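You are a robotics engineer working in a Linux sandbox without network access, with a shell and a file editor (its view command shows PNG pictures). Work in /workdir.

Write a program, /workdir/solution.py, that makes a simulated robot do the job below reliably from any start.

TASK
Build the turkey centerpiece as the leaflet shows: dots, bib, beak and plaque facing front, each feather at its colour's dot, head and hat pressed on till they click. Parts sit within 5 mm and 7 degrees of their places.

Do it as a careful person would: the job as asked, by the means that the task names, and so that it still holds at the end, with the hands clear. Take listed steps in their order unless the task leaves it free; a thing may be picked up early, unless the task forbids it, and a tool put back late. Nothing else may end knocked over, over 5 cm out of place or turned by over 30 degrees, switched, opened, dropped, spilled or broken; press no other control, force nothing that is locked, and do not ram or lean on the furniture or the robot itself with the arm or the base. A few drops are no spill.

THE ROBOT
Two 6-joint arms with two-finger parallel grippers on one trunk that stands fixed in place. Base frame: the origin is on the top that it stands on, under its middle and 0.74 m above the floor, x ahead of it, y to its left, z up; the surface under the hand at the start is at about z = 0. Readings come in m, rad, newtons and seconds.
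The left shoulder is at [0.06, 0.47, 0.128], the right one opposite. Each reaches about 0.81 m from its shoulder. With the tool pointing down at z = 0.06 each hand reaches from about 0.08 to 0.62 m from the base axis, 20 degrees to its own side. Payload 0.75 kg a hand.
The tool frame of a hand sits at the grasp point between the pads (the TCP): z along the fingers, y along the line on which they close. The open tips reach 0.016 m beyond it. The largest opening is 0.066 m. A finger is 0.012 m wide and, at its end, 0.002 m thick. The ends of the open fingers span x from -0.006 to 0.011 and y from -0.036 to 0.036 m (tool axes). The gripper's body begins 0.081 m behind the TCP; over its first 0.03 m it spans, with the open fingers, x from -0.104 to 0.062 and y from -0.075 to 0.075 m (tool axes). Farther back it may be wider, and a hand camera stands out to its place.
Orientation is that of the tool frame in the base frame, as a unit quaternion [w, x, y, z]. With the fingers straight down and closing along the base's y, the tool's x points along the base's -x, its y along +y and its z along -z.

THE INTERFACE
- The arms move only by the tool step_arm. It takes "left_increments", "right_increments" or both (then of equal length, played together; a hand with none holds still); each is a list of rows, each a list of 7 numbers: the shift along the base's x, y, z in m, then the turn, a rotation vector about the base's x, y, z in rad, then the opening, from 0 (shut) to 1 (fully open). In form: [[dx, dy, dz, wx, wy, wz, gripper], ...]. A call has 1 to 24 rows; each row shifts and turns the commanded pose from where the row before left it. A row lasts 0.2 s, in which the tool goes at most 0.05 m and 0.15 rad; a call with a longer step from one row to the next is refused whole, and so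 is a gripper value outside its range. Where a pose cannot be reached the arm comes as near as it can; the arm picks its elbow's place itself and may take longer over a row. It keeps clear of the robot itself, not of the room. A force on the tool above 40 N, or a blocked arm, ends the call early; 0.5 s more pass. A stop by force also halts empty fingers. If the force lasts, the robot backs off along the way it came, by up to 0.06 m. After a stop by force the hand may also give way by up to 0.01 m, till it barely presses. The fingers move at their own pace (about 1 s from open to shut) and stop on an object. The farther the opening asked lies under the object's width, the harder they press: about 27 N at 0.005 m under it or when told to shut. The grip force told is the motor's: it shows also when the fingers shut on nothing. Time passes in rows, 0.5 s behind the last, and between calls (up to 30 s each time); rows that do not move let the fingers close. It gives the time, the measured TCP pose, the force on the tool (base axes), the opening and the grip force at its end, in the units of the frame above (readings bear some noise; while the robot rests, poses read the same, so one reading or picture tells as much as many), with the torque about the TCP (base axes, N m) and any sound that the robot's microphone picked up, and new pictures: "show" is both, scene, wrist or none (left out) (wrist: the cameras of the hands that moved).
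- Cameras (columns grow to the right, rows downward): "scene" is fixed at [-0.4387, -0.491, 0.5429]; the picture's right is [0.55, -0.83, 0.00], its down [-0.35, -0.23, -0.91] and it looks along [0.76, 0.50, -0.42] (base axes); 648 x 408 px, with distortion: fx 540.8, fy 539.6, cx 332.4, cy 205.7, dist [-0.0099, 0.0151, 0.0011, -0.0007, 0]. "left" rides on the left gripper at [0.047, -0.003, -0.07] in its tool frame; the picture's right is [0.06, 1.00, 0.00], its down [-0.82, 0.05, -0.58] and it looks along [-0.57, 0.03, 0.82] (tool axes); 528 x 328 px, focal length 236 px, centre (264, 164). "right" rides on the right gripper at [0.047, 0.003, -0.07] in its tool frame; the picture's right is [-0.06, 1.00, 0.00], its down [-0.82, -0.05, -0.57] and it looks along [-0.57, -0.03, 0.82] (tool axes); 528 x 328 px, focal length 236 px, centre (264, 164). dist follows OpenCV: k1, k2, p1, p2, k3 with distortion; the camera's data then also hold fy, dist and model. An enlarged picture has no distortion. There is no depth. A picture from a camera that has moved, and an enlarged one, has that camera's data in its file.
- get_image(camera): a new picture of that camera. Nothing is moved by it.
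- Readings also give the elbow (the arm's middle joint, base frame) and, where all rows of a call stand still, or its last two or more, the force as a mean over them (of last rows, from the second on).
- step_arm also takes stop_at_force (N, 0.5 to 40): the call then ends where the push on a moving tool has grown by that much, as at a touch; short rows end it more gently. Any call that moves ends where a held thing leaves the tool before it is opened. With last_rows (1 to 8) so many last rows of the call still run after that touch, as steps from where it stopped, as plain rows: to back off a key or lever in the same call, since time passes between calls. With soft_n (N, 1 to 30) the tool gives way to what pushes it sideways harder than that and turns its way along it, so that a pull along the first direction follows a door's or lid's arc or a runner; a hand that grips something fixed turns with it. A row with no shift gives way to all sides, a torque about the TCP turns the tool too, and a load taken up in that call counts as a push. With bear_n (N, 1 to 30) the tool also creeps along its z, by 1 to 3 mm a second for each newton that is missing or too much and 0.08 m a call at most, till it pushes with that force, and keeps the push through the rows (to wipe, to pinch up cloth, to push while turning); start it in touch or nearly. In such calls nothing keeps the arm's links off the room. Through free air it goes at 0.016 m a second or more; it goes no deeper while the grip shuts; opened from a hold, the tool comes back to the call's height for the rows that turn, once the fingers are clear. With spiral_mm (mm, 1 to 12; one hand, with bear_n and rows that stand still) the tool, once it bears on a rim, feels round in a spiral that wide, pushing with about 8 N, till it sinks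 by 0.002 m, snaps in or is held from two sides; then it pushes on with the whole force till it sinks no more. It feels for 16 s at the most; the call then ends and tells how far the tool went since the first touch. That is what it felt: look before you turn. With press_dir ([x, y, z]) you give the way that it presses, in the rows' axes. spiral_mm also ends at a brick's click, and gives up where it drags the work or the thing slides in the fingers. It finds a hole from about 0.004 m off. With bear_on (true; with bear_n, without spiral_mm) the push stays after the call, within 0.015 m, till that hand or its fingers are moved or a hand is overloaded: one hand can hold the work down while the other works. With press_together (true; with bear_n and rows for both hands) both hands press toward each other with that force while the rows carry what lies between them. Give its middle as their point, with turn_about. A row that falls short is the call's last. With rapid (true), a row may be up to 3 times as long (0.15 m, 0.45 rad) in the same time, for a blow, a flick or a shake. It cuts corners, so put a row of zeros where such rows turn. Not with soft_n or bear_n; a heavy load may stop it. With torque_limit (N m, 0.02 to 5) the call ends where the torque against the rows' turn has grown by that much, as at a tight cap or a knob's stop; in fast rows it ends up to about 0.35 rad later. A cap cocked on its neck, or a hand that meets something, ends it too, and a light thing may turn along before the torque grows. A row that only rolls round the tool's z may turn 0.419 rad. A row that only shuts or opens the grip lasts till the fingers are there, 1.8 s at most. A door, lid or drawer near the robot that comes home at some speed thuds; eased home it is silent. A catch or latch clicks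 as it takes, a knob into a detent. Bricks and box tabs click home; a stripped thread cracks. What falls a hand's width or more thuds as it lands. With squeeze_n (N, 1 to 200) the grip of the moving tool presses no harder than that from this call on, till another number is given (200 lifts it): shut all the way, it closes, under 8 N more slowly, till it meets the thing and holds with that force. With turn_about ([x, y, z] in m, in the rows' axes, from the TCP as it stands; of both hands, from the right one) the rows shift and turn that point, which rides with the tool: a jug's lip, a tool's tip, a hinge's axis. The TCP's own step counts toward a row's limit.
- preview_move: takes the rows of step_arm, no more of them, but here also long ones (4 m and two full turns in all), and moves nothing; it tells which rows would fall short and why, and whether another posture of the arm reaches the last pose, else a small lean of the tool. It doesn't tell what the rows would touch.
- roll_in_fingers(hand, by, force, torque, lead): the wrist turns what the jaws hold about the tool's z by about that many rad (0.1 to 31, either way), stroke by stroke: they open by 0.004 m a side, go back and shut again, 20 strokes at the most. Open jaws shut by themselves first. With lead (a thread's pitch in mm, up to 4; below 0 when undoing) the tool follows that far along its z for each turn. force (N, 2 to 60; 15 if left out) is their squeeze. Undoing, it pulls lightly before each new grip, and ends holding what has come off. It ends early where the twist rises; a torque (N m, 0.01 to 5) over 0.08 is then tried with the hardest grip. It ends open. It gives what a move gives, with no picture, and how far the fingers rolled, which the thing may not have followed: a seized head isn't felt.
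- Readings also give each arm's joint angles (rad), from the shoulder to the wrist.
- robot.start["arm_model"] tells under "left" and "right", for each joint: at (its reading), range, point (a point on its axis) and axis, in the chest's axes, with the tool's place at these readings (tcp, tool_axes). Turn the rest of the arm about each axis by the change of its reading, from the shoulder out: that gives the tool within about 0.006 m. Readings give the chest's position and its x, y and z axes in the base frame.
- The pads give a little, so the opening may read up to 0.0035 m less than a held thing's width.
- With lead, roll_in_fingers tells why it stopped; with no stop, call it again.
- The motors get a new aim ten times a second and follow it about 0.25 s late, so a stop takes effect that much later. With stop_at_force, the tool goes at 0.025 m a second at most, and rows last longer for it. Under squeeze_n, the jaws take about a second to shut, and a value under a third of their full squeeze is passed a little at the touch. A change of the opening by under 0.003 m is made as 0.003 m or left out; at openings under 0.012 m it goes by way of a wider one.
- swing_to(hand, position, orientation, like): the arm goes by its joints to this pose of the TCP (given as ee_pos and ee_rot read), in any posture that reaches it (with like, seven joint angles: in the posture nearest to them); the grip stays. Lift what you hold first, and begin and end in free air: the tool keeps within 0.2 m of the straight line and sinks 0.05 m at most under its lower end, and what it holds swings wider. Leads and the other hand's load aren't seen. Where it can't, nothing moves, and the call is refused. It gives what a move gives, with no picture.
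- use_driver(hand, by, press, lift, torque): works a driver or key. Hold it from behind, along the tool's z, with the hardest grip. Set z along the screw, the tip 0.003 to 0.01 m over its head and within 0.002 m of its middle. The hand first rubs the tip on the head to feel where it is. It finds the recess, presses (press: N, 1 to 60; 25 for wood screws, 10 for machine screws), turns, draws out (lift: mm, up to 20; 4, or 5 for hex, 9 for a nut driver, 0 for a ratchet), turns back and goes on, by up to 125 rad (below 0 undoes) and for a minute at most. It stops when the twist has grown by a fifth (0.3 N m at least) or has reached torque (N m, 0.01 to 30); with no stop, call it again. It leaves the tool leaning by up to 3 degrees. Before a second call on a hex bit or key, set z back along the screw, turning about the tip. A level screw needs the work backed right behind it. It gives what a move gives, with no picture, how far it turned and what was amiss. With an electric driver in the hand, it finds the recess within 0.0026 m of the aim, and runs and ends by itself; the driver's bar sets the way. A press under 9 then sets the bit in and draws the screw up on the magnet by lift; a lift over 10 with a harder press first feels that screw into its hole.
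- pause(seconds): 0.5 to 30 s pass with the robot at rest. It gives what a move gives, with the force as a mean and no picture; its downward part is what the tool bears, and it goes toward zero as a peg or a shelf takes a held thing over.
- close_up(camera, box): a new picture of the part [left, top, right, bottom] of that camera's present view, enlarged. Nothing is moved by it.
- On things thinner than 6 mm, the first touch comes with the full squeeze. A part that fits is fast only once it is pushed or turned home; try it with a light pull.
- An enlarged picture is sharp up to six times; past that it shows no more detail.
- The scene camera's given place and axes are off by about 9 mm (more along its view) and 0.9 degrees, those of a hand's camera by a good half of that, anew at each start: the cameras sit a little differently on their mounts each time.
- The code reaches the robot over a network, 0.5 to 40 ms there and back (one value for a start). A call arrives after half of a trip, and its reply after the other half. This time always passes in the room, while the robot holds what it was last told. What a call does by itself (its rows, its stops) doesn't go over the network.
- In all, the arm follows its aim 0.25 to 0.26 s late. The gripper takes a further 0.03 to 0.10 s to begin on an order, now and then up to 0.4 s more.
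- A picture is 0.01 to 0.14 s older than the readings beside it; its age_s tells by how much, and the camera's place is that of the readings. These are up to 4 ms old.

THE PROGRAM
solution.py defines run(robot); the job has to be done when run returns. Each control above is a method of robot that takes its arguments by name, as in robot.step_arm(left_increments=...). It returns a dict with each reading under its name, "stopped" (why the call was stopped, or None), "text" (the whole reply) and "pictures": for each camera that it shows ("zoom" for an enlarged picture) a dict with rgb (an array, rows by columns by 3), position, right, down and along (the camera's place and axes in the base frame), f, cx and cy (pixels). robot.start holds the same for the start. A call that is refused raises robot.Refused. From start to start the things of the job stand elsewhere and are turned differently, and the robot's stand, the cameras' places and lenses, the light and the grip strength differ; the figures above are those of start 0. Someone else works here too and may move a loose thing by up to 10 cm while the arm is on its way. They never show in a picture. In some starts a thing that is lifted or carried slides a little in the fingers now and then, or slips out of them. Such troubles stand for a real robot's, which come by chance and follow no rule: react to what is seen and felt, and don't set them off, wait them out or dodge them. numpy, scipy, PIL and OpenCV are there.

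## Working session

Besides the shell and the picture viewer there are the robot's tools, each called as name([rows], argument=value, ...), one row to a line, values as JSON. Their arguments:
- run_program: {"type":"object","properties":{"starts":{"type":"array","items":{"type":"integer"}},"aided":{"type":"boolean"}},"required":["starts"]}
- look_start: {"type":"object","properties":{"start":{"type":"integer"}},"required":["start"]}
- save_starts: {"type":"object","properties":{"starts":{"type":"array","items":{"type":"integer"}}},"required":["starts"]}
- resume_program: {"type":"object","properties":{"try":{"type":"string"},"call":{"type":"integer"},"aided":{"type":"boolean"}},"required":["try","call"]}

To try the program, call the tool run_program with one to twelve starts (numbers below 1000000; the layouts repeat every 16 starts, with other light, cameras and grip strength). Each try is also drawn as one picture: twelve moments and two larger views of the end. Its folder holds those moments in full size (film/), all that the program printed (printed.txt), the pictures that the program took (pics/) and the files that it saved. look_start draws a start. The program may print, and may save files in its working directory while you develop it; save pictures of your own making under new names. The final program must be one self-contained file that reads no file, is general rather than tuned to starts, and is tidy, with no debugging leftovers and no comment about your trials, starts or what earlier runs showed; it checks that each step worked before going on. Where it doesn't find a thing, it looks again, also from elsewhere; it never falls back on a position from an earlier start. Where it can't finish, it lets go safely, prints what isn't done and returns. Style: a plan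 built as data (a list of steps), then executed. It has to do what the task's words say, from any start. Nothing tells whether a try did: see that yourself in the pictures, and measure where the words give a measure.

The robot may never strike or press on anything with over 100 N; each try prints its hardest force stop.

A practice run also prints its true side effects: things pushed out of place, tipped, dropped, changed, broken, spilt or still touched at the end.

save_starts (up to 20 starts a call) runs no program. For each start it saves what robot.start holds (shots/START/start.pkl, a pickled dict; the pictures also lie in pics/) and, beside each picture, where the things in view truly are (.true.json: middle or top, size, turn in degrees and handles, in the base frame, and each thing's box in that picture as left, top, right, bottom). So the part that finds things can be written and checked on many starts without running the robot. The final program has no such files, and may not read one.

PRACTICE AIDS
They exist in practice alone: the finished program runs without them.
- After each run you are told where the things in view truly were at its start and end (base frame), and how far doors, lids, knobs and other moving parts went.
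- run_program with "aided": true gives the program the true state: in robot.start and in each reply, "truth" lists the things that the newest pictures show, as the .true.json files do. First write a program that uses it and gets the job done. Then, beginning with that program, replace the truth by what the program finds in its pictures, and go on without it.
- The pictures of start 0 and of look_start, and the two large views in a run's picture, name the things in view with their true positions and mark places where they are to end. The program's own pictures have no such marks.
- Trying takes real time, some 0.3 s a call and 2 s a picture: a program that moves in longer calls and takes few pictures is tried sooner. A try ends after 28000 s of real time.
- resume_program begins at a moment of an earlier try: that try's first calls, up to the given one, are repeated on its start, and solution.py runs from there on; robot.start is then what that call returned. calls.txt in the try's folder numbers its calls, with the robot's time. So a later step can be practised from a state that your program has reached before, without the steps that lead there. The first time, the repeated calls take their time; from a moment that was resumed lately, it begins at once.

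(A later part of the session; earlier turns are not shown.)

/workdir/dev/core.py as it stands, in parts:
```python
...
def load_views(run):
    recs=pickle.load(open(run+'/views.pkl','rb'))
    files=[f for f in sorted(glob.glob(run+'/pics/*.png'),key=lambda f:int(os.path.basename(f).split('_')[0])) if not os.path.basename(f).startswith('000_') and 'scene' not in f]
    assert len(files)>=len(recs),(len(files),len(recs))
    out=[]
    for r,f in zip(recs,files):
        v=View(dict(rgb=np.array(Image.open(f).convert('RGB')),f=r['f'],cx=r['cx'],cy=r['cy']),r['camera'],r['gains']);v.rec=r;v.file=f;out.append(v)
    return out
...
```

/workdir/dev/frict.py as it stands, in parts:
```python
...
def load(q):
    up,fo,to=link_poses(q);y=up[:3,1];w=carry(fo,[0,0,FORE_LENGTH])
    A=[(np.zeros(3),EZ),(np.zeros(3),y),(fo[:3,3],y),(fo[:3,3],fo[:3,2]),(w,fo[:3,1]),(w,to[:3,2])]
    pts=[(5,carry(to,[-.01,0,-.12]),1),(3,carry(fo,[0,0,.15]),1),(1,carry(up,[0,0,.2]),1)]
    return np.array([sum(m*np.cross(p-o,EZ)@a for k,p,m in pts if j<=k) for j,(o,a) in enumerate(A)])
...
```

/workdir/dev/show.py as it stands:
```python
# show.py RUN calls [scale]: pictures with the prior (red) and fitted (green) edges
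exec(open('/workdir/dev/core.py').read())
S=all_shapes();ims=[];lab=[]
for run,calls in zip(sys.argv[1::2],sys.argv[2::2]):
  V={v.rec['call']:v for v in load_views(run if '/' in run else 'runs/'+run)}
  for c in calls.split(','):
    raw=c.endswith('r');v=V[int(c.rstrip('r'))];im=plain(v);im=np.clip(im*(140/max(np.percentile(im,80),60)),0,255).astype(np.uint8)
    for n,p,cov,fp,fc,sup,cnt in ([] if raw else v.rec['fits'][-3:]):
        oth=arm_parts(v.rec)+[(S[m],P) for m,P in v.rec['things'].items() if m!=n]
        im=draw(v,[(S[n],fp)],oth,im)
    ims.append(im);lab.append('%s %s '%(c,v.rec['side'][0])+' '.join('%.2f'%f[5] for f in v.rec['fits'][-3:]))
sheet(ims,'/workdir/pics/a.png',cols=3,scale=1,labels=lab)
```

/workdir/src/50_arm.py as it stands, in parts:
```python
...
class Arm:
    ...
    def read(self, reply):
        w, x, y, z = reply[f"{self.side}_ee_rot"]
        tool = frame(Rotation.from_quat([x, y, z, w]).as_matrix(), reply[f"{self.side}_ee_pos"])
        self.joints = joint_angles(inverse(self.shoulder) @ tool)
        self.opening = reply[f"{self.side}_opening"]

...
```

run_program(starts=[0,1,2,3,4,5,6,7], aided=true)

```text
start 0: the program ran to its end; ended at 303 s after 136 calls; force stops 0; side effects: none; picture: runs/020_start0/film.png
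truly, at the start (base frame, m): turkey plinth middle [0.206, 0.073, 0.016], turned 35.0 degrees; tail fan middle [0.428, -0.274, 0.041], turned -85.0 degrees; purple feather middle [0.451, 0.388, 0.066], turned -106.0 degrees; red feather middle [0.356, 0.384, 0.066], turned -106.0 degrees; orange feather middle [0.391, 0.503, 0.066], turned -106.0 degrees; yellow feather middle [0.434, 0.329, 0.066], turned -106.0 degrees; green feather middle [0.339, 0.324, 0.066], turned -106.0 degrees; teal feather middle [0.469, 0.448, 0.066], turned -106.0 degrees; pink feather middle [0.373, 0.443, 0.066], turned -106.0 degrees; turkey body middle [0.488, -0.025, 0.045], turned -89.0 degrees; thanks plaque middle [0.203, -0.305, 0.018], turned 108.0 degrees; turkey head middle [0.321, -0.241, 0.021], turned -143.0 degrees; pilgrim hat middle [0.455, -0.403, 0.014], turned 169.0 degrees; feather holder middle [0.408, 0.401, 0.013], turned -106.0 degrees; turkey leaflet middle [0.682, 0.276, 0.133], turned -99.0 degrees
truly, at the end (base frame, m): turkey plinth middle [0.206, 0.073, 0.016], turned 35.0 degrees; tail fan middle [0.428, -0.274, 0.041], turned -85.0 degrees; purple feather middle [0.451, 0.388, 0.066], turned -106.0 degrees; red feather middle [0.356, 0.384, 0.066], turned -106.0 degrees; orange feather middle [0.391, 0.503, 0.066], turned -106.0 degrees; yellow feather middle [0.434, 0.329, 0.066], turned -106.0 degrees; green feather middle [0.339, 0.324, 0.066], turned -106.0 degrees; teal feather middle [0.469, 0.448, 0.066], turned -106.0 degrees; pink feather middle [0.373, 0.443, 0.066], turned -106.0 degrees; turkey body middle [0.488, -0.025, 0.045], turned -89.0 degrees; thanks plaque middle [0.203, -0.305, 0.018], turned 108.0 degrees; turkey head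 middle [0.321, -0.241, 0.021], turned -143.0 degrees; pilgrim hat middle [0.455, -0.403, 0.014], turned 169.0 degrees; feather holder middle [0.408, 0.401, 0.013], turned -106.0 degrees; yellow tempera bottle middle [0.735, -0.4, 0.071], turned 0.0 degrees; red tempera bottle middle [0.755, -0.31, 0.071], turned 0.0 degrees
plinth 0.0/0 leaflet 27.6/-1 holder 3.5/-0 fan 3.7/0 body 3.0/0 plaque 1.2/0 head 1.0/0 hat 3.0/77 purple 4.7/0 red 2.9/1 orange 8.3/-2 yellow 3.4/5 green 3.2/1 teal 4.1/-1 pink 4.9/-3

start 1: the program ran to its end; ended at 565 s after 249 calls; force stops 0; side effects: none; picture: runs/020_start1/film.png
truly, at the start (base frame, m): turkey plinth middle [0.353, 0.12, 0.016], turned -122.0 degrees; tail fan middle [0.411, -0.227, 0.041], turned -81.0 degrees; purple feather middle [0.322, 0.404, 0.066], turned -83.0 degrees; red feather middle [0.236, 0.362, 0.066], turned -83.0 degrees; orange feather middle [0.217, 0.479, 0.066], turned -83.0 degrees; yellow feather middle [0.329, 0.342, 0.066], turned -83.0 degrees; green feather middle [0.243, 0.301, 0.066], turned -83.0 degrees; teal feather middle [0.315, 0.465, 0.066], turned -83.0 degrees; pink feather middle [0.229, 0.424, 0.066], turned -83.0 degrees; turkey body middle [0.468, -0.095, 0.045], turned -152.0 degrees; thanks plaque middle [0.234, -0.115, 0.018], turned -124.0 degrees; turkey head middle [0.325, -0.114, 0.021], turned -76.0 degrees; pilgrim hat middle [0.308, -0.264, 0.014], turned -33.0 degrees; feather holder middle [0.277, 0.398, 0.013], turned -83.0 degrees; turkey leaflet middle [0.636, 0.509, 0.133], turned -81.0 degrees; yellow tempera bottle middle [0.735, -0.35, 0.071], turned 0.0 degrees
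truly, at the end (base frame, m): turkey plinth middle [0.353, 0.12, 0.016], turned -122.0 degrees; tail fan middle [0.411, -0.227, 0.041], turned -81.0 degrees; purple feather middle [0.322, 0.404, 0.066], turned -83.0 degrees; red feather middle [0.236, 0.362, 0.066], turned -83.0 degrees; orange feather middle [0.217, 0.479, 0.066], turned -83.0 degrees; yellow feather middle [0.329, 0.342, 0.066], turned -83.0 degrees; green feather middle [0.243, 0.301, 0.066], turned -83.0 degrees; teal feather middle [0.315, 0.465, 0.066], turned -83.0 degrees; pink feather middle [0.229, 0.424, 0.066], turned -83.0 degrees; turkey body middle [0.468, -0.095, 0.045], turned -152.0 degrees; thanks plaque middle [0.234, -0.115, 0.018], turned -124.0 degrees; turkey head middle [0.325, -0.114, 0.021], turned -76.0 degrees; pilgrim hat middle [0.308, -0.264, 0.014], turned -33.0 degrees; feather holder middle [0.277, 0.398, 0.013], turned -83.0 degrees; turkey leaflet middle [0.636, 0.509, 0.133], turned -81.0 degrees
plinth 0.0/0 leaflet 32.0/0 holder 1.0/-180 fan 5.1/1 body 3.0/10 plaque 0.9/1 head 1.5/1 hat 4.1/106 purple 1.2/-0 red 2.6/1 orange 7.9/-2 yellow 1.1/0 green 0.7/-1 teal 3.2/1 pink 1.2/6

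start 2: the program ran to its end; ended at 705 s after 300 calls; force stops 0; side effects: none; picture: runs/020_start2/film.png
truly, at the start (base frame, m): turkey plinth middle [0.262, -0.075, 0.016], turned 177.0 degrees; tail fan middle [0.376, -0.269, 0.041], turned -85.0 degrees; purple feather middle [0.371, 0.201, 0.066], turned -118.0 degrees; red feather middle [0.277, 0.216, 0.066], turned -118.0 degrees; orange feather middle [0.336, 0.325, 0.066], turned -118.0 degrees; yellow feather middle [0.341, 0.146, 0.066], turned -118.0 degrees; green feather middle [0.247, 0.162, 0.066], turned -118.0 degrees; teal feather middle [0.4, 0.255, 0.066], turned -118.0 degrees; pink feather middle [0.306, 0.271, 0.066], turned -118.0 degrees; turkey body middle [0.524, -0.294, 0.045], turned 156.0 degrees; thanks plaque middle [0.163, -0.338, 0.018], turned -75.0 degrees; turkey head middle [0.265, -0.228, 0.021], turned -22.0 degrees; pilgrim hat middle [0.268, -0.367, 0.014], turned 84.0 degrees; feather holder middle [0.331, 0.222, 0.013], turned -118.0 degrees; turkey leaflet middle [0.621, 0.215, 0.133], turned -88.0 degrees
truly, at the end (base frame, m): turkey plinth middle [0.262, -0.075, 0.016], turned 177.0 degrees; purple feather middle [0.371, 0.201, 0.066], turned -118.0 degrees; red feather middle [0.277, 0.216, 0.066], turned -118.0 degrees; orange feather middle [0.336, 0.325, 0.066], turned -118.0 degrees; yellow feather middle [0.341, 0.146, 0.066], turned -118.0 degrees; green feather middle [0.247, 0.162, 0.066], turned -118.0 degrees; teal feather middle [0.4, 0.255, 0.066], turned -118.0 degrees; pink feather middle [0.306, 0.271, 0.066], turned -118.0 degrees; turkey body middle [0.524, -0.294, 0.045], turned 156.0 degrees; turkey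 leaflet middle [0.621, 0.215, 0.133], turned -88.0 degrees; yellow tempera bottle middle [0.685, -0.5, 0.071], turned 0.0 degrees
SETBACK the leaflet is nowhere to be seen

start 3: the program ran to its end; ended at 311 s after 135 calls; force stops 0; side effects: none; picture: runs/020_start3/film.png
truly, at the start (base frame, m): turkey plinth middle [0.385, -0.014, 0.016], turned -147.0 degrees; tail fan middle [0.484, -0.274, 0.041], turned -53.0 degrees; purple feather middle [0.335, 0.385, 0.066], turned -88.0 degrees; red feather middle [0.246, 0.351, 0.066], turned -88.0 degrees; orange feather middle [0.242, 0.475, 0.066], turned -88.0 degrees; yellow feather middle [0.337, 0.323, 0.066], turned -88.0 degrees; green feather middle [0.248, 0.289, 0.066], turned -88.0 degrees; teal feather middle [0.333, 0.447, 0.066], turned -88.0 degrees; pink feather middle [0.244, 0.413, 0.066], turned -88.0 degrees; turkey body middle [0.127, 0.042, 0.045], turned 53.0 degrees; thanks plaque middle [0.224, -0.174, 0.018], turned -85.0 degrees; turkey head middle [0.27, -0.331, 0.021], turned -95.0 degrees; pilgrim hat middle [0.383, -0.369, 0.014], turned -119.0 degrees; feather holder middle [0.29, 0.384, 0.013], turned -88.0 degrees; turkey leaflet middle [0.537, 0.367, 0.133], turned -90.0 degrees; yellow tempera bottle middle [0.735, -0.4, 0.071], turned 0.0 degrees
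truly, at the end (base frame, m): turkey plinth middle [0.385, -0.014, 0.016], turned -147.0 degrees; tail fan middle [0.484, -0.274, 0.041], turned -53.0 degrees; purple feather middle [0.335, 0.385, 0.066], turned -88.0 degrees; red feather middle [0.246, 0.351, 0.066], turned -88.0 degrees; orange feather middle [0.242, 0.475, 0.066], turned -88.0 degrees; yellow feather middle [0.337, 0.323, 0.066], turned -88.0 degrees; green feather middle [0.248, 0.289, 0.066], turned -88.0 degrees; teal feather middle [0.333, 0.447, 0.066], turned -88.0 degrees; pink feather middle [0.244, 0.413, 0.066], turned -88.0 degrees; turkey body middle [0.127, 0.042, 0.045], turned 53.0 degrees; thanks plaque middle [0.224, -0.174, 0.018], turned -85.0 degrees; turkey head middle [0.27, -0.331, 0.021], turned -95.0 degrees; pilgrim hat middle [0.383, -0.369, 0.014], turned -119.0 degrees; turkey leaflet middle [0.537, 0.367, 0.133], turned -90.0 degrees; feather holder middle [0.29, 0.384, 0.013], turned -88.0 degrees; yellow tempera bottle middle [0.735, -0.4, 0.071], turned 0.0 degrees
plinth 0.0/0 leaflet 4.3/1 holder 1.6/-180 fan 3.4/0 body 0.8/0 plaque 1.5/-0 head 1.9/0 hat 1.8/-114 purple 1.8/1 red 1.5/-0 orange 2.9/-1 yellow 2.0/2 green 0.4/-1 teal 2.8/-2 pink 3.9/0

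start 4: the program ran to its end; ended at 343 s after 160 calls; force stops 0; side effects: none; picture: runs/020_start4/film.png
truly, at the start (base frame, m): turkey plinth middle [0.335, 0.112, 0.016], turned 172.0 degrees; tail fan middle [0.481, -0.148, 0.041], turned -102.0 degrees; purple feather middle [0.39, 0.432, 0.066], turned -54.0 degrees; red feather middle [0.335, 0.354, 0.066], turned -54.0 degrees; orange feather middle [0.262, 0.454, 0.066], turned -54.0 degrees; yellow feather middle [0.426, 0.382, 0.066], turned -54.0 degrees; green feather middle [0.371, 0.304, 0.066], turned -54.0 degrees; teal feather middle [0.353, 0.482, 0.066], turned -54.0 degrees; pink feather middle [0.298, 0.404, 0.066], turned -54.0 degrees; turkey body middle [0.062, -0.241, 0.045], turned 121.0 degrees; thanks plaque middle [0.18, -0.232, 0.018], turned -70.0 degrees; turkey head middle [0.416, -0.259, 0.021], turned -114.0 degrees; pilgrim hat middle [0.385, -0.401, 0.014], turned 175.0 degrees; feather holder middle [0.353, 0.405, 0.013], turned -54.0 degrees; turkey leaflet middle [0.646, 0.317, 0.133], turned -92.0 degrees
truly, at the end (base frame, m): turkey plinth middle [0.335, 0.112, 0.016], turned 172.0 degrees; tail fan middle [0.481, -0.148, 0.041], turned -102.0 degrees; purple feather middle [0.39, 0.432, 0.066], turned -54.0 degrees; red feather middle [0.335, 0.354, 0.066], turned -54.0 degrees; orange feather middle [0.262, 0.454, 0.066], turned -54.0 degrees; yellow feather middle [0.426, 0.382, 0.066], turned -54.0 degrees; green feather middle [0.371, 0.304, 0.066], turned -54.0 degrees; teal feather middle [0.353, 0.482, 0.066], turned -54.0 degrees; pink feather middle [0.298, 0.404, 0.066], turned -54.0 degrees; turkey body middle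 [0.062, -0.241, 0.045], turned 121.0 degrees; thanks plaque middle [0.18, -0.232, 0.018], turned -70.0 degrees; turkey head middle [0.416, -0.259, 0.021], turned -114.0 degrees; pilgrim hat middle [0.385, -0.401, 0.014], turned 175.0 degrees; feather holder middle [0.353, 0.405, 0.013], turned -54.0 degrees; turkey leaflet middle [0.646, 0.317, 0.133], turned -92.0 degrees
plinth 0.0/-0 leaflet 27.1/0 holder 2.2/0 fan 3.3/0 body 3.1/0 plaque 1.8/1 head 1.8/1 hat 2.4/38 purple 2.8/2 red 2.0/-1 orange 1.9/1 yellow 1.9/2 green 0.9/-1 teal 2.4/2 pink 1.6/2

start 5: the program ran to its end; ended at 443 s after 206 calls; force stops 0; side effects: none; picture: runs/020_start5/film.png
truly, at the start (base frame, m): turkey plinth middle [0.275, 0.09, 0.016], turned 163.0 degrees; tail fan middle [0.472, -0.252, 0.041], turned -112.0 degrees; purple feather middle [0.374, 0.336, 0.066], turned -99.0 degrees; red feather middle [0.281, 0.32, 0.066], turned -99.0 degrees; orange feather middle [0.3, 0.442, 0.066], turned -99.0 degrees; yellow feather middle [0.365, 0.275, 0.066], turned -99.0 degrees; green feather middle [0.271, 0.258, 0.066], turned -99.0 degrees; teal feather middle [0.384, 0.397, 0.066], turned -99.0 degrees; pink feather middle [0.291, 0.381, 0.066], turned -99.0 degrees; turkey body middle [0.101, -0.091, 0.045], turned 137.0 degrees; thanks plaque middle [0.279, -0.153, 0.018], turned -86.0 degrees; turkey head middle [0.336, -0.214, 0.021], turned -87.0 degrees; pilgrim hat middle [0.435, -0.417, 0.014], turned 27.0 degrees; feather holder middle [0.33, 0.343, 0.013], turned -99.0 degrees; turkey leaflet middle [0.664, 0.428, 0.133], turned -93.0 degrees
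truly, at the end (base frame, m): turkey plinth middle [0.275, 0.09, 0.016], turned 163.0 degrees; tail fan middle [0.472, -0.252, 0.041], turned -112.0 degrees; purple feather middle [0.374, 0.336, 0.066], turned -99.0 degrees; red feather middle [0.281, 0.32, 0.066], turned -99.0 degrees; orange feather middle [0.3, 0.442, 0.066], turned -99.0 degrees; yellow feather middle [0.365, 0.275, 0.066], turned -99.0 degrees; green feather middle [0.271, 0.258, 0.066], turned -99.0 degrees; teal feather middle [0.384, 0.397, 0.066], turned -99.0 degrees; pink feather middle [0.291, 0.381, 0.066], turned -99.0 degrees; turkey body middle [0.101, -0.091, 0.045], turned 137.0 degrees; thanks plaque middle [0.279, -0.153, 0.018], turned -86.0 degrees; turkey head middle [0.336, -0.214, 0.021], turned -87.0 degrees; pilgrim hat middle [0.435, -0.417, 0.014], turned 27.0 degrees; yellow tempera bottle middle [0.735, -0.4, 0.071], turned 0.0 degrees; brown tempera bottle middle [0.755, -0.49, 0.071], turned 0.0 degrees; red tempera bottle middle [0.755, -0.31, 0.071], turned 0.0 degrees
plinth 0.0/0 leaflet 36.5/-0 holder 1.7/180 fan 3.9/-0 body 1.9/-0 plaque 1.8/-0 head 3.1/0 hat 4.3/-12 purple 1.3/-3 red 0.9/-11 orange 4.0/3 yellow 0.5/-2 green 0.7/-5 teal 1.1/-3 pink 0.9/-4

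start 6: the program ran to its end; ended at 319 s after 136 calls; force stops 0; side effects: none; picture: runs/020_start6/film.png
truly, at the start (base frame, m): turkey plinth middle [0.232, -0.06, 0.016], turned 77.0 degrees; tail fan middle [0.467, -0.275, 0.041], turned -121.0 degrees; purple feather middle [0.284, 0.232, 0.066], turned -79.0 degrees; red feather middle [0.202, 0.185, 0.066], turned -79.0 degrees; orange feather middle [0.178, 0.306, 0.066], turned -79.0 degrees; yellow feather middle [0.296, 0.171, 0.066], turned -79.0 degrees; green feather middle [0.214, 0.124, 0.066], turned -79.0 degrees; teal feather middle [0.272, 0.293, 0.066], turned -79.0 degrees; pink feather middle [0.19, 0.246, 0.066], turned -79.0 degrees; turkey body middle [0.067, -0.124, 0.045], turned 23.0 degrees; thanks plaque middle [0.195, -0.292, 0.018], turned -79.0 degrees; turkey head middle [0.275, -0.402, 0.021], turned -108.0 degrees; pilgrim hat middle [0.392, -0.414, 0.014], turned -21.0 degrees; feather holder middle [0.24, 0.224, 0.013], turned -79.0 degrees; turkey leaflet middle [0.548, 0.352, 0.133], turned -82.0 degrees
truly, at the end (base frame, m): turkey plinth middle [0.232, -0.06, 0.016], turned 77.0 degrees; tail fan middle [0.467, -0.275, 0.041], turned -121.0 degrees; purple feather middle [0.284, 0.232, 0.066], turned -79.0 degrees; red feather middle [0.202, 0.185, 0.066], turned -79.0 degrees; orange feather middle [0.178, 0.306, 0.066], turned -79.0 degrees; yellow feather middle [0.296, 0.171, 0.066], turned -79.0 degrees; green feather middle [0.214, 0.124, 0.066], turned -79.0 degrees; teal feather middle [0.272, 0.293, 0.066], turned -79.0 degrees; pink feather middle [0.19, 0.246, 0.066], turned -79.0 degrees; turkey body middle [0.067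, -0.124, 0.045], turned 23.0 degrees; thanks plaque middle [0.195, -0.292, 0.018], turned -79.0 degrees; turkey head middle [0.275, -0.402, 0.021], turned -108.0 degrees; pilgrim hat middle [0.392, -0.414, 0.014], turned -21.0 degrees; turkey leaflet middle [0.548, 0.352, 0.133], turned -82.0 degrees; red tempera bottle middle [0.755, -0.41, 0.071], turned 0.0 degrees; yellow tempera bottle middle [0.735, -0.5, 0.071], turned 0.0 degrees
plinth 0.0/-0 leaflet 4.0/1 holder 3.3/-179 fan 4.9/0 body 2.2/1 plaque 2.5/0 head 3.4/1 hat 4.4/-175 purple 2.7/0 red 3.8/0 orange 5.2/-1 yellow 2.6/1 green 2.6/1 teal 3.1/-1 pink 3.0/-0

start 7: the program ran to its end; ended at 302 s after 136 calls; force stops 0; side effects: none; picture: runs/020_start7/film.png
truly, at the start (base frame, m): turkey plinth middle [0.359, 0.048, 0.016], turned 80.0 degrees; tail fan middle [0.485, -0.281, 0.041], turned -57.0 degrees; purple feather middle [0.326, 0.332, 0.066], turned -87.0 degrees; red feather middle [0.238, 0.296, 0.066], turned -87.0 degrees; orange feather middle [0.231, 0.419, 0.066], turned -87.0 degrees; yellow feather middle [0.329, 0.27, 0.066], turned -87.0 degrees; green feather middle [0.241, 0.234, 0.066], turned -87.0 degrees; teal feather middle [0.322, 0.394, 0.066], turned -87.0 degrees; pink feather middle [0.234, 0.357, 0.066], turned -87.0 degrees; thanks plaque middle [0.097, -0.174, 0.018], turned -94.0 degrees; turkey head middle [0.395, -0.252, 0.021], turned -8.0 degrees; pilgrim hat middle [0.313, -0.361, 0.014], turned -98.0 degrees; feather holder middle [0.281, 0.329, 0.013], turned -87.0 degrees; turkey leaflet middle [0.62, 0.316, 0.133], turned -88.0 degrees; yellow tempera bottle middle [0.685, -0.45, 0.071], turned 0.0 degrees; brown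 tempera bottle middle [0.705, -0.54, 0.071], turned 0.0 degrees
truly, at the end (base frame, m): turkey plinth middle [0.359, 0.048, 0.016], turned 80.0 degrees; tail fan middle [0.485, -0.281, 0.041], turned -57.0 degrees; purple feather middle [0.326, 0.332, 0.066], turned -87.0 degrees; red feather middle [0.238, 0.296, 0.066], turned -87.0 degrees; orange feather middle [0.231, 0.419, 0.066], turned -87.0 degrees; yellow feather middle [0.329, 0.27, 0.066], turned -87.0 degrees; green feather middle [0.241, 0.234, 0.066], turned -87.0 degrees; teal feather middle [0.322, 0.394, 0.066], turned -87.0 degrees; pink feather middle [0.234, 0.357, 0.066], turned -87.0 degrees; turkey body middle [0.436, -0.131, 0.045], turned -143.0 degrees; thanks plaque middle [0.097, -0.174, 0.018], turned -94.0 degrees; turkey head middle [0.395, -0.252, 0.021], turned -8.0 degrees; pilgrim hat middle [0.313, -0.361, 0.014], turned -98.0 degrees; feather holder middle [0.281, 0.329, 0.013], turned -87.0 degrees; yellow tempera bottle middle [0.685, -0.45, 0.071], turned 0.0 degrees; turkey leaflet middle [0.62, 0.316, 0.133], turned -88.0 degrees
plinth 0.0/0 leaflet 3.9/0 holder 3.5/-180 fan 2.2/-0 body 3.8/1 plaque 3.2/1 head 2.0/-0 hat 2.2/172 purple 3.1/-1 red 4.3/-9 orange 3.2/0 yellow 2.6/-1 green 3.9/-5 teal 3.1/2 pink 2.8/1
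```

```bash
cd /workdir && for s in 1 2 5; do echo == $s; grep -v "sight plinth" runs/020_start$s/dev.txt | cut -c1-150; done; grep -h cpu runs/020_start*/dev.txt
```

```text
== 1
[54] identify plinth [0.35 0.15] False
[56] identify plinth [0.36 0.23] False
[84] identify plinth [0.35 0.15] False
[119] identify plinth [0.36 0.15] False
[125] identify plinth [0.31 0.08] False
[128] identify plinth [0.41 0.21] True
[198]    sight leaflet left sup 0.14 n 346 [ 0.23  4.64 -0.32] [-0.44  0.03 -1.67]
[202]    sight leaflet left sup 0.31 n 328 [ 1.   -0.96  0.01] [ 0.04  0.11 -0.31]
[202] identify leaflet [0.7  0.51] False
[205]    sight leaflet left sup 0.46 n 340 [-0.03 -0.33 -0.07] [-0.1   0.03 -0.09]
[209]    sight leaflet left sup 0.75 n 322 [-0.48 -0.24  0.78] [-0.01 -0.11 -0.07]
[209] identify leaflet [0.72 0.6 ] True
[212]    sight holder left sup 0.79 n 386 [0.11 0.01 0.12] [ 0.02 -0.02 -0.02]
[212] identify holder [0.28 0.4 ] True
[214]    sight purple feather left sup 0.91 n 168 [-0.79 -0.48  0.2 ] [-0.22 -0.33 -0.35]
[214]    sight red feather left sup 0.87 n 155 [-2.79 -0.37 -1.24] [ 0.06 -0.33  0.55]
[214]    sight orange feather left sup 0.52 n 142 [-0.42  0.    1.36] [ 5.89 -5.05 -2.8 ]
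[214]    sight yellow feather left sup 0.87 n 176 [-0.18  0.   -0.07] [ 0.45 -0.74  0.16]
[214]    sight green feather left sup 0.38 n 10 [-0.42  0.06  0.09] [ 0.54 -0.98  0.11]
[214]    sight teal feather left sup 0.82 n 197 [-1.34  0.99  0.01] [ 0.4  -0.22  0.56]
[214]    sight pink feather left sup 0.62 n 150 [1.   0.87 1.16] [ 1.06 -0.57  5.96]
[217]    sight orange feather left sup 0.83 n 160 [-0.48  0.45  0.04] [ 6.2  -4.09 -1.96]
[217]    sight green feather left sup 0.93 n 197 [-0.24  0.06  0.32] [ 0.37 -0.02 -1.47]
[222]    sight fan right sup 0.83 n 400 [-0.18 -0.09  0.33] [ 0.03 -0.21  0.02]
[222] identify fan [ 0.41 -0.23] True
[225]    sight body right sup 0.63 n 209 [-0.28  0.09  0.07] [ 0.1   0.19 -9.99]
[225] identify body [ 0.47 -0.1 ] True
[229]    sight plaque right sup 0.26 n 400 [0.01 0.03 0.02] [ 0.04 -0.03  0.04]
[232]    sight plaque right sup 0.08 n 372 [ 0.08 -1.94 -0.05] [ 0.05 -0.03 -0.2 ]
[232] identify plaque [ 0.69 -0.64] False
[236]    sight plaque right sup 1.00 n 400 [ 0.04 -0.02  0.27] [0.15 0.49 0.11]
[236] identify plaque [ 0.24 -0.12] True
[239]    sight head right sup 0.89 n 327 [-0.02  0.1   0.3 ] [-0.01 -0.09  0.07]
[243]    sight head right sup 0.86 n 311 [ 0.17 -0.28  0.31] [-0.03 -0.06 -5.03]
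[246]    sight head right sup 0.92 n 307 [-0.69 -0.2   0.66] [ 0.14 -0.23  0.97]
[246] identify head [ 0.33 -0.12] True
[249]    sight hat right sup 0.84 n 313 [-0.13  0.05  0.19] [-0.06 -0.19 -0.22]
[249] identify hat [ 0.31 -0.27] True
[249] plinth 0.0/0 leaflet 32.0/0 holder 1.0/-180 fan 5.1/1 body 3.0/10 plaque 0.9/1 head 1.5/1 hat 4.1/106 purple 1.2/-0 red 2.6/1 orange 7.9/-2 yell
[249] cpu 32 s, wall 340 s
== 2
[43] identify plinth [ 0.25 -0.08] True
[109]    sight leaflet left sup 0.49 n 372 [ 0.38  0.55 -0.79] [ 0.2  -0.31 -0.  ]
[114]    sight leaflet right sup 0.50 n 376 [-0.11  0.9  -0.07] [0.19 0.12 0.04]
[120]    sight leaflet left sup 0.48 n 400 [ 0.22 -1.    0.14] [-0.13 -0.06 -0.05]
[124]    sight leaflet left sup 0.30 n 386 [ 0.11 -0.33 -0.22] [-0.21  0.16 -0.24]
[130]    sight leaflet right sup 0.50 n 340 [-0.04  0.08  0.11] [-0.    0.06 -0.01]
[130] identify leaflet [0.64 0.22] False
[136]    sight leaflet left sup 0.43 n 307 [-2.99  0.61 -0.34] [-0.03 -0.19  0.76]
[142]    sight leaflet right sup 0.58 n 360 [ 0.83  0.05 -0.17] [ 0.04 -0.21 -0.01]
[148]    sight leaflet left sup 0.49 n 397 [-0.21 -0.09 -0.15] [-0.18  0.09  0.  ]
[152]    sight leaflet left sup 0.30 n 380 [-0.59 -0.55 -0.33] [-0.77  0.19 -0.14]
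[152] identify leaflet [0.72 0.24] False
[155]    sight leaflet left sup 0.18 n 324 [ 0.35 -0.09 -0.02] [-0.15 -0.05 -0.15]
[158]    sight leaflet left sup 0.52 n 381 [-0.45 -0.26  0.07] [-0.29  0.15  0.04]
[164]    sight leaflet right sup 0.40 n 388 [-0.28 -0.09 -0.05] [0.06 0.07 0.09]
[164] identify leaflet [0.68 0.15] False
[191]    sight leaflet left sup 0.28 n 382 [-0.2  -0.23 -0.02] [-0.19  0.4   0.01]
[196]    sight leaflet right sup 0.50 n 374 [-0.06  0.13 -0.02] [0.02 0.08 0.01]
[202]    sight leaflet left sup 0.46 n 400 [ 0.34 -0.8   0.  ] [-0.14 -0.09 -0.07]
[206]    sight leaflet left sup 0.29 n 385 [ 0.3  -0.76  0.03] [-0.54  0.16 -0.55]
[206] identify leaflet [0.64 0.22] False
[209]    sight leaflet left sup 0.16 n 391 [0.01 0.21 0.01] [-0.04 -0.06 -0.06]
[212]    sight leaflet left sup 0.21 n 392 [-1.97 -1.42  0.22] [-0.01  0.16 -0.67]
[212] identify leaflet [0.69 0.17] False
[215]    sight leaflet left sup 0.19 n 381 [ 0.14 -0.08  0.18] [ 0.06 -0.03  0.14]
[221]    sight leaflet right sup 0.55 n 320 [-0.1   1.58  0.08] [0.35 0.21 0.03]
[227]    sight leaflet left sup 0.51 n 388 [-1.11 -2.26 -0.09] [0.26 0.33 0.19]
[230]    sight leaflet left sup 0.55 n 400 [ 0.   -1.23  0.18] [-0.39 -0.   -0.09]
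[236]    sight leaflet right sup 0.40 n 400 [-0.35 -0.21 -0.11] [0.01 0.08 0.08]
[236] identify leaflet [0.65 0.3 ] False
[265]    sight leaflet left sup 0.07 n 207 [-2.12 -1.46  0.07] [-0.13  0.03  3.54]
[269]    sight leaflet left sup 0.18 n 305 [-0.37 -0.71 -0.15] [-0.03 -0.09  0.14]
[269] identify leaflet [0.74 0.28] False
[272]    sight leaflet left sup 0.44 n 359 [-0.52  0.11 -0.13] [-0.53  0.48 -0.7 ]
[276]    sight leaflet left sup 0.53 n 384 [-0.09 -1.17  0.25] [-0.16  0.04 -0.01]
[282]    sight leaflet right sup 0.40 n 395 [-0.02 -0.27  0.03] [-0.06  0.    0.01]
[282] identify leaflet [0.64 0.22] False
[288]    sight leaflet left sup 0.20 n 374 [ 0.18 -0.14 -0.01] [-0.25 -0.09 -0.06]
[294]    sight leaflet right sup 0.48 n 388 [-0.1   0.58  0.19] [0.13 0.09 0.  ]
[300]    sight leaflet left sup 0.41 n 400 [ 0.1  -0.18 -0.01] [-0.08 -0.04  0.04]
[300] identify leaflet [0.73 0.19] False
[300] SETBACK the leaflet is nowhere to be seen
[300] cpu 28 s, wall 420 s
== 5
[46] identify plinth [0.26 0.1 ] True
[110]    sight leaflet right sup 0.07 n 358 [-0.14  0.53  0.05] [-0.06 -0.05 -0.26]
[116]    sight leaflet left sup 0.09 n 350 [ 2.34 -1.34  0.14] [ 0.07  0.19 -0.92]
[116] identify leaflet [ 0.02 -0.1 ] False
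[120]    sight leaflet left sup 0.55 n 394 [-0.6   0.11 -0.02] [ 0.01  0.17 -0.04]
[124]    sight leaflet left sup 0.24 n 381 [-0.21 -0.28 -0.21] [-0.12  0.09  0.08]
[128]    sight leaflet left sup 0.52 n 374 [-0.11  3.65  0.51] [-0.09 -0.06 -0.18]
[132]    sight leaflet left sup 0.41 n 373 [-0.04 -0.38  0.29] [-0.14  0.06 -0.11]
[132] identify leaflet [0.69 0.43] False
[135]    sight leaflet left sup 0.23 n 194 [ 0.11 -0.95  0.1 ] [ 0.2  -0.11 -0.54]
[138]    sight leaflet left sup 0.37 n 344 [ 0.32  0.17 -0.2 ] [ 0.14 -0.1  -0.  ]
[138] identify leaflet [0.74 0.27] False
[161]    sight leaflet left sup 0.36 n 370 [ 0.1   0.06 -0.12] [ 0.16 -0.23  0.14]
[165]    sight leaflet left sup 0.35 n 306 [ 3.01 -2.36  0.31] [ 0.36  0.13 -0.77]
[165] identify leaflet [0.68 0.43] False
[168]    sight leaflet left sup 0.35 n 337 [-2.31 -2.46 -0.75] [-0.31  0.19  1.99]
[172]    sight leaflet left sup 0.35 n 383 [-0.61  1.77  0.32] [-0.39  0.08 -0.39]
[172] identify leaflet [0.75 0.37] False
[175]    sight leaflet left sup 0.46 n 365 [-0.76 -0.01  0.05] [-0.04  0.17 -0.05]
[178]    sight leaflet left sup 0.63 n 370 [-0.42  0.21  0.19] [0.05 0.05 0.07]
[178] identify leaflet [0.7  0.51] True
[182]    sight holder left sup 0.55 n 363 [ 0.56 -0.54 -0.65] [-0.12 -0.21 -0.07]
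[186]    sight holder left sup 0.85 n 367 [0.07 0.01 0.11] [-0.05 -0.04  0.02]
[186] identify holder [0.34 0.34] True
[188]    sight purple feather left sup 0.82 n 139 [-0.43 -1.39 -0.51] [-0.31 -0.43 -3.14]
[188]    sight red feather left sup 0.71 n 134 [-0.88 -1.73 -0.26] [ -0.91   0.08 -10.33]
[188]    sight orange feather left sup 0.84 n 150 [ 2.06 -0.07 -1.38] [-0.07 -2.34  2.92]
[188]    sight yellow feather left sup 0.85 n 155 [-0.57 -0.27 -0.04] [ 1.11 -0.55 -2.03]
[188]    sight green feather left sup 0.63 n 143 [-0.16 -1.76 -0.24] [-0.95 -0.03 -4.4 ]
[188]    sight teal feather left sup 0.91 n 127 [-0.81 -0.36 -1.26] [ 0.01 -0.16 -3.  ]
[188]    sight pink feather left sup 0.78 n 138 [-0.86 -0.16 -0.54] [ 0.09 -0.07 -3.53]
[193]    sight fan right sup 0.83 n 408 [-0.33  0.12  0.48] [-0.08 -0.22  0.02]
[193] identify fan [ 0.47 -0.26] True
[196]    sight body right sup 0.72 n 194 [ 0.09 -0.05  0.24] [-0.03 -0.01 -4.98]
[196] identify body [ 0.1  -0.09] True
[199]    sight plaque right sup 1.00 n 400 [-0.38 -0.04  0.6 ] [-0.05 -0.5  -0.08]
[199] identify plaque [ 0.28 -0.15] True
[203]    sight head right sup 0.95 n 327 [-0.24 -0.09  0.62] [-0.04 -0.04 -2.31]
[203] identify head [ 0.34 -0.21] True
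[206]    sight hat right sup 0.96 n 328 [-0.03 -0.14  0.47] [0.01 0.04 0.11]
[206] identify hat [ 0.44 -0.42] True
[206] plinth 0.0/0 leaflet 36.5/-0 holder 1.7/180 fan 3.9/-0 body 1.9/-0 plaque 1.8/-0 head 3.1/0 hat 4.3/-12 purple 1.3/-3 red 0.9/-11 orange 4.0/3 y
[206] cpu 24 s, wall 273 s
[136] cpu 17 s, wall 185 s
[249] cpu 32 s, wall 340 s
[300] cpu 28 s, wall 420 s
[135] cpu 17 s, wall 189 s
[160] cpu 20 s, wall 214 s
[206] cpu 24 s, wall 273 s
[136] cpu 16 s, wall 194 s
[136] cpu 18 s, wall 188 s
```

```bash
cd /workdir && python3 dev/show.py 020_start2 109,114,120,124,142,148 020_start5 120,128,178 && ls -la pics/a.png
```

```text
-rw-r--r-- 1 agent agent 2308197 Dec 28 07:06 pics/a.png
```

View /workdir/pics/a.png

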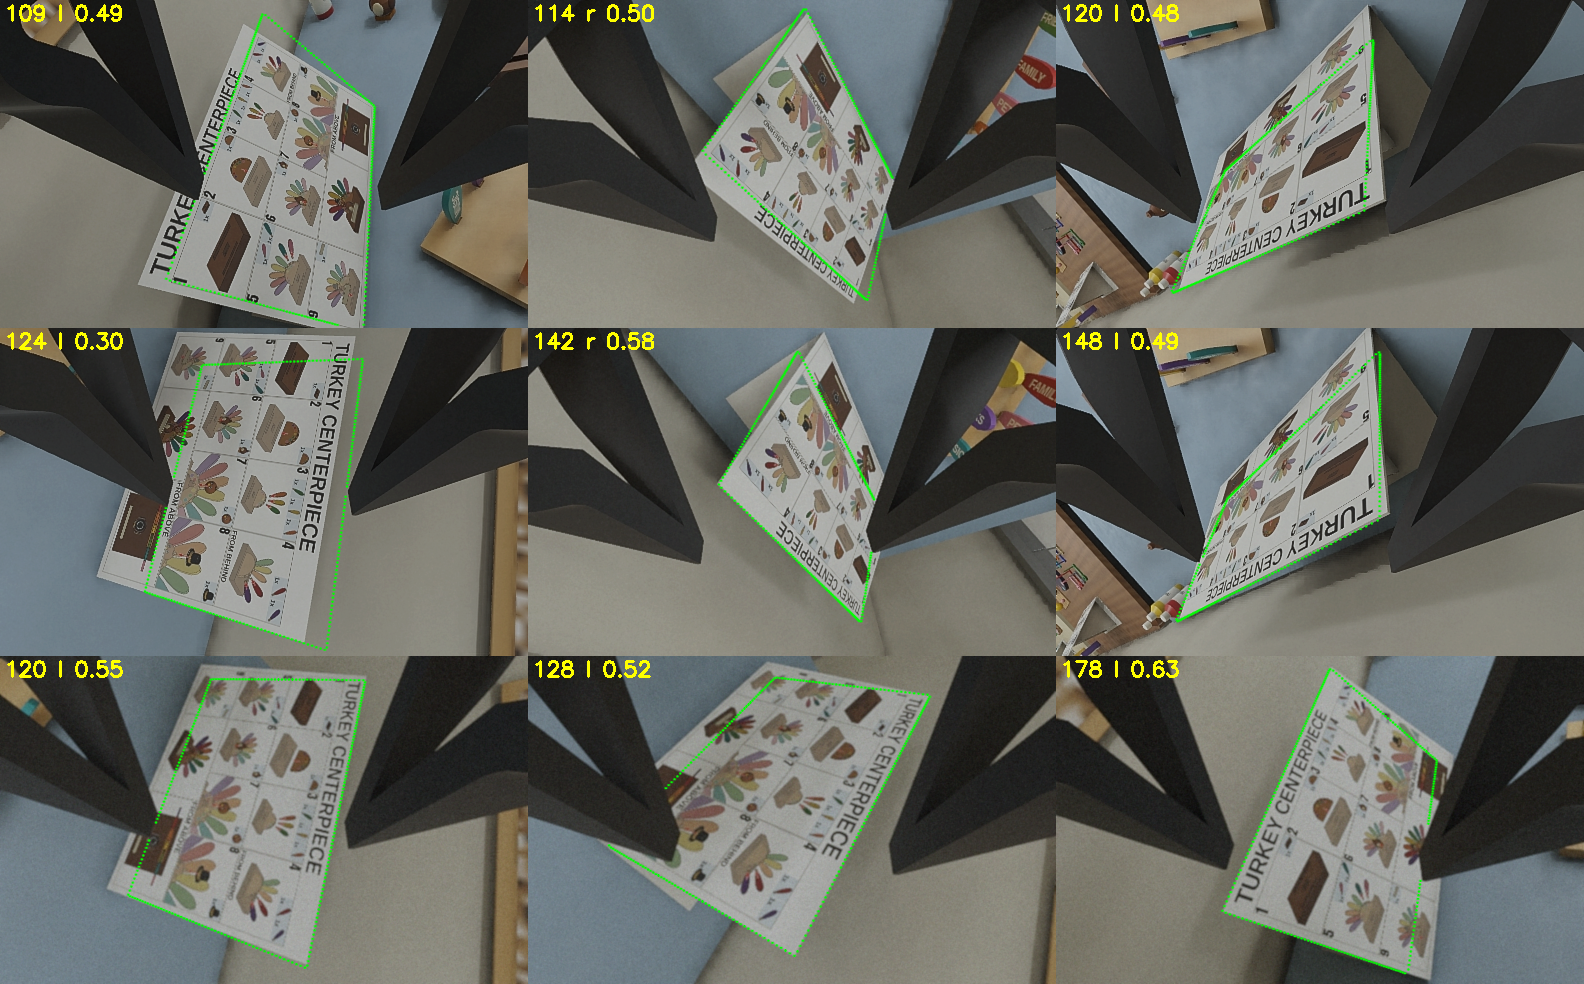

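```bash
cd /workdir && python3 - <<'E'
import glob,json
for n in range(16):
    seen={}
    for f in glob.glob(f'shots/{n}/pics/*.true.json'):
        for t in json.load(open(f))['things']: seen[t['name']]=t
    t=seen.get('turkey leaflet')
    print(n,t and {k:v for k,v in t.items() if k not in('name','box')}, [(k[:6],v['centre'][:2]) for k,v in seen.items() if 'bottle' in k])
E
cat dev/offline.py
```

```text
0 {'centre': [0.682, 0.276, 0.133], 'size': [0.42, 0.193, 0.265], 'yaw': -99.0, 'tilt': 0, 'foot_top_z': [0.0, 0.265]} []
1 {'centre': [0.636, 0.509, 0.133], 'size': [0.42, 0.193, 0.265], 'yaw': -81.0, 'tilt': 0, 'foot_top_z': [0.0, 0.265]} [('yellow', [0.735, -0.35])]
2 {'centre': [0.621, 0.215, 0.133], 'size': [0.42, 0.193, 0.265], 'yaw': -88.0, 'tilt': 0, 'foot_top_z': [0.0, 0.265]} []
3 {'centre': [0.537, 0.367, 0.133], 'size': [0.42, 0.193, 0.265], 'yaw': -90.0, 'tilt': 0, 'foot_top_z': [0.0, 0.265]} [('yellow', [0.735, -0.4])]
4 {'centre': [0.646, 0.317, 0.133], 'size': [0.42, 0.193, 0.265], 'yaw': -92.0, 'tilt': 0, 'foot_top_z': [0.0, 0.265]} []
5 {'centre': [0.664, 0.428, 0.133], 'size': [0.42, 0.193, 0.265], 'yaw': -93.0, 'tilt': 0, 'foot_top_z': [0.0, 0.265]} []
6 {'centre': [0.548, 0.352, 0.133], 'size': [0.42, 0.193, 0.265], 'yaw': -82.0, 'tilt': 0, 'foot_top_z': [0.0, 0.265]} []
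7 {'centre': [0.62, 0.316, 0.133], 'size': [0.42, 0.193, 0.265], 'yaw': -88.0, 'tilt': 0, 'foot_top_z': [0.0, 0.265]} [('yellow', [0.685, -0.45]), ('brown ', [0.705, -0.54])]
8 {'centre': [0.626, 0.44, 0.133], 'size': [0.42, 0.193, 0.265], 'yaw': -78.0, 'tilt': 0, 'foot_top_z': [0.0, 0.265]} []
9 {'centre': [0.618, 0.199, 0.133], 'size': [0.42, 0.193, 0.265], 'yaw': -87.0, 'tilt': 0, 'foot_top_z': [0.0, 0.265]} [('red te', [0.705, -0.36])]
10 {'centre': [0.567, 0.354, 0.133], 'size': [0.42, 0.193, 0.265], 'yaw': -87.0, 'tilt': 0, 'foot_top_z': [0.0, 0.265]} []
11 {'centre': [0.659, 0.281, 0.133], 'size': [0.42, 0.193, 0.265], 'yaw': -88.0, 'tilt': 0, 'foot_top_z': [0.0, 0.265]} []
12 {'centre': [0.668, 0.263, 0.133], 'size': [0.42, 0.193, 0.265], 'yaw': -90.0, 'tilt': 0, 'foot_top_z': [0.0, 0.265]} []
13 {'centre': [0.59, 0.329, 0.133], 'size': [0.42, 0.193, 0.265], 'yaw': -81.0, 'tilt': 0, 'foot_top_z': [0.0, 0.265]} []
14 {'centre': [0.682, 0.333, 0.133], 'size': [0.42, 0.193, 0.265], 'yaw': -84.0, 'tilt': 0, 'foot_top_z': [0.0, 0.265]} []
15 None [('red te', [0.705, -0.41]), ('yellow', [0.685, -0.5]), ('brown ', [0.705, -0.59])]
exec(open('/workdir/dev/core.py').read())
class R0:
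    def __init__(s,n): s.start=pickle.load(open(f'/workdir/shots/{n}/start.pkl','rb'))
def layout(n):
    room=Room(R0(n));T={}
    for f in glob.glob(f'/workdir/shots/{n}/pics/*.true.json'):
        for t in json.load(open(f))['things']: T[NAMES.get(t['name'],t['name'])]=t
    for k,t in T.items():
        if k in room.things:
            P=shift(*t['centre'][:2],t['foot_top_z'][0])@turn(EZ,t['yaw']*DEG)
            room.things[k].put(P@shift(y=5*MM) if k=='head' else P)

    return room
JOBS=[('fan','plinth',shift(0,56*MM,18*MM),14*MM,1)]+[(c+' feather','fan',fan_spoke(c)@shift(z=46*MM),20*MM,2) for c in 'yellow green orange red purple teal pink'.split()]+[('body','plinth',shift(0,-2*MM,20*MM),12*MM,1),('head','body',shift(z=84*MM),7*MM,1),('hat','head',shift(z=35.7*MM),7*MM,24),('plaque','plinth',shift(0,-60*MM,20*MM),12*MM,1)]
```

```bash
cd /workdir && head -30 runs/020_start1/dev.txt | cut -c1-150; python3 - <<'E'
exec(open('dev/core.py').read())
V=load_views('runs/020_start1');print([(v.rec['call'],v.rec['side'][0]) for v in V][:45])
E
```

```text
[44]    sight plinth left sup 0.22 n 371 [ 0.21  0.03 -0.27] [0.19 0.01 0.04]
[49]    sight plinth right sup 0.49 n 400 [0.01 0.06 0.14] [ 0.37 -0.03 -0.08]
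[54] identify plinth [0.35 0.15] False
[56] identify plinth [0.36 0.23] False
[78]    sight plinth right sup 0.32 n 328 [-0.01 -0.02 -0.  ] [-0.08  0.05  0.02]
[84]    sight plinth left sup 0.22 n 369 [ 2.9  -1.89 -0.18] [0.08 0.07 0.1 ]
[84] identify plinth [0.35 0.15] False
[109]    sight plinth left sup 0.23 n 356 [ 0.2   0.02 -0.31] [ 0.21 -0.01  0.05]
[114]    sight plinth right sup 0.50 n 400 [-0.02  0.14 -0.09] [ 0.4   0.02 -0.1 ]
[119] identify plinth [0.36 0.15] False
[122]    sight plinth left sup 0.26 n 325 [0.04 0.02 0.02] [ 0.17 -0.02  0.01]
[125]    sight plinth left sup 0.42 n 400 [-0.39 -0.19  1.19] [ 0.03 -0.29 -0.19]
[125] identify plinth [0.31 0.08] False
[128]    sight plinth left sup 0.87 n 368 [ 0.28 -0.42 -1.41] [ 0.48 -0.51  0.12]
[128] identify plinth [0.41 0.21] True
[131]    sight plinth left sup 0.80 n 400 [  0.31   8.7  -12.18] [ 4.23 -4.13  0.09]
[133]    sight plinth left sup 0.79 n 400 [-0.36 -0.56 -0.69] [ 0.86 -0.78  0.53]
[135]    sight plinth left sup 1.00 n 400 [ 0.88  0.64 -0.38] [ 0.42 -0.05 -0.02]
[137]    sight plinth left sup 0.89 n 396 [-0.54  2.06 -2.23] [ 0.41 -0.23  0.12]
[140]    sight plinth left sup 0.93 n 400 [ 1.13 -1.37  0.53] [-0.1  -0.17  0.08]
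[142]    sight plinth left sup 0.86 n 400 [ 0.82  0.01 -0.96] [-0.23  0.06 -0.1 ]
[145]    sight plinth left sup 0.84 n 394 [-0.11 -0.55  0.41] [ 0.12 -0.2   0.14]
[147]    sight plinth left sup 0.82 n 400 [-0.78 -0.   -0.31] [ 0.14 -0.24  0.2 ]
[152]    sight plinth right sup 0.90 n 400 [ 5.12 23.73 11.06] [2.58 3.04 0.63]
[154]    sight plinth right sup 0.97 n 400 [ 4.71 -7.44 -8.08] [-0.77  0.96 -0.58]
[156]    sight plinth right sup 0.84 n 400 [4.25 0.62 4.2 ] [ 0.23 -0.37  0.04]
[159]    sight plinth right sup 0.94 n 400 [-1.19  0.26 -1.18] [-0.    0.17  0.1 ]
[162]    sight plinth right sup 0.87 n 400 [ 0.57  0.26 -0.01] [ 0.15 -0.14  0.22]
[165]    sight plinth right sup 0.84 n 400 [-0.21 -0.35  0.75] [ 0.08  0.13 -0.03]
[168]    sight plinth right sup 0.90 n 400 [-1.37  0.28  0.36] [ 0.09  0.06 -0.05]
[(7, 'l'), (8, 'l'), (10, 'l'), (14, 'r'), (15, 'r'), (17, 'r'), (21, 'l'), (23, 'l'), (25, 'l'), (28, 'l'), (31, 'r'), (34, 'r'), (36, 'r'), (39, 'r'), (43, 'l'), (44, 'l'), (48, 'r'), (49, 'r'), (54, 'l'), (56, 'l'), (58, 'l'), (60, 'l'), (62, 'l'), (64, 'l'), (68, 'r'), (70, 'r'), (72, 'r'), (75, 'r'), (77, 'r'), (78, 'r'), (83, 'l'), (84, 'l'), (86, 'l'), (88, 'l'), (90, 'l'), (92, 'l'), (95, 'r'), (97, 'r'), (99, 'r'), (104, 'r'), (108, 'l'), (109, 'l'), (113, 'r'), (114, 'r'), (119, 'l')]
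```

```bash
cd /workdir && python3 dev/show.py 020_start1 21,25,31,43,44,49,54,78,128 && ls -la pics/a.png
```

```text
-rw-r--r-- 1 agent agent 1769530 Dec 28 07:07 pics/a.png
```

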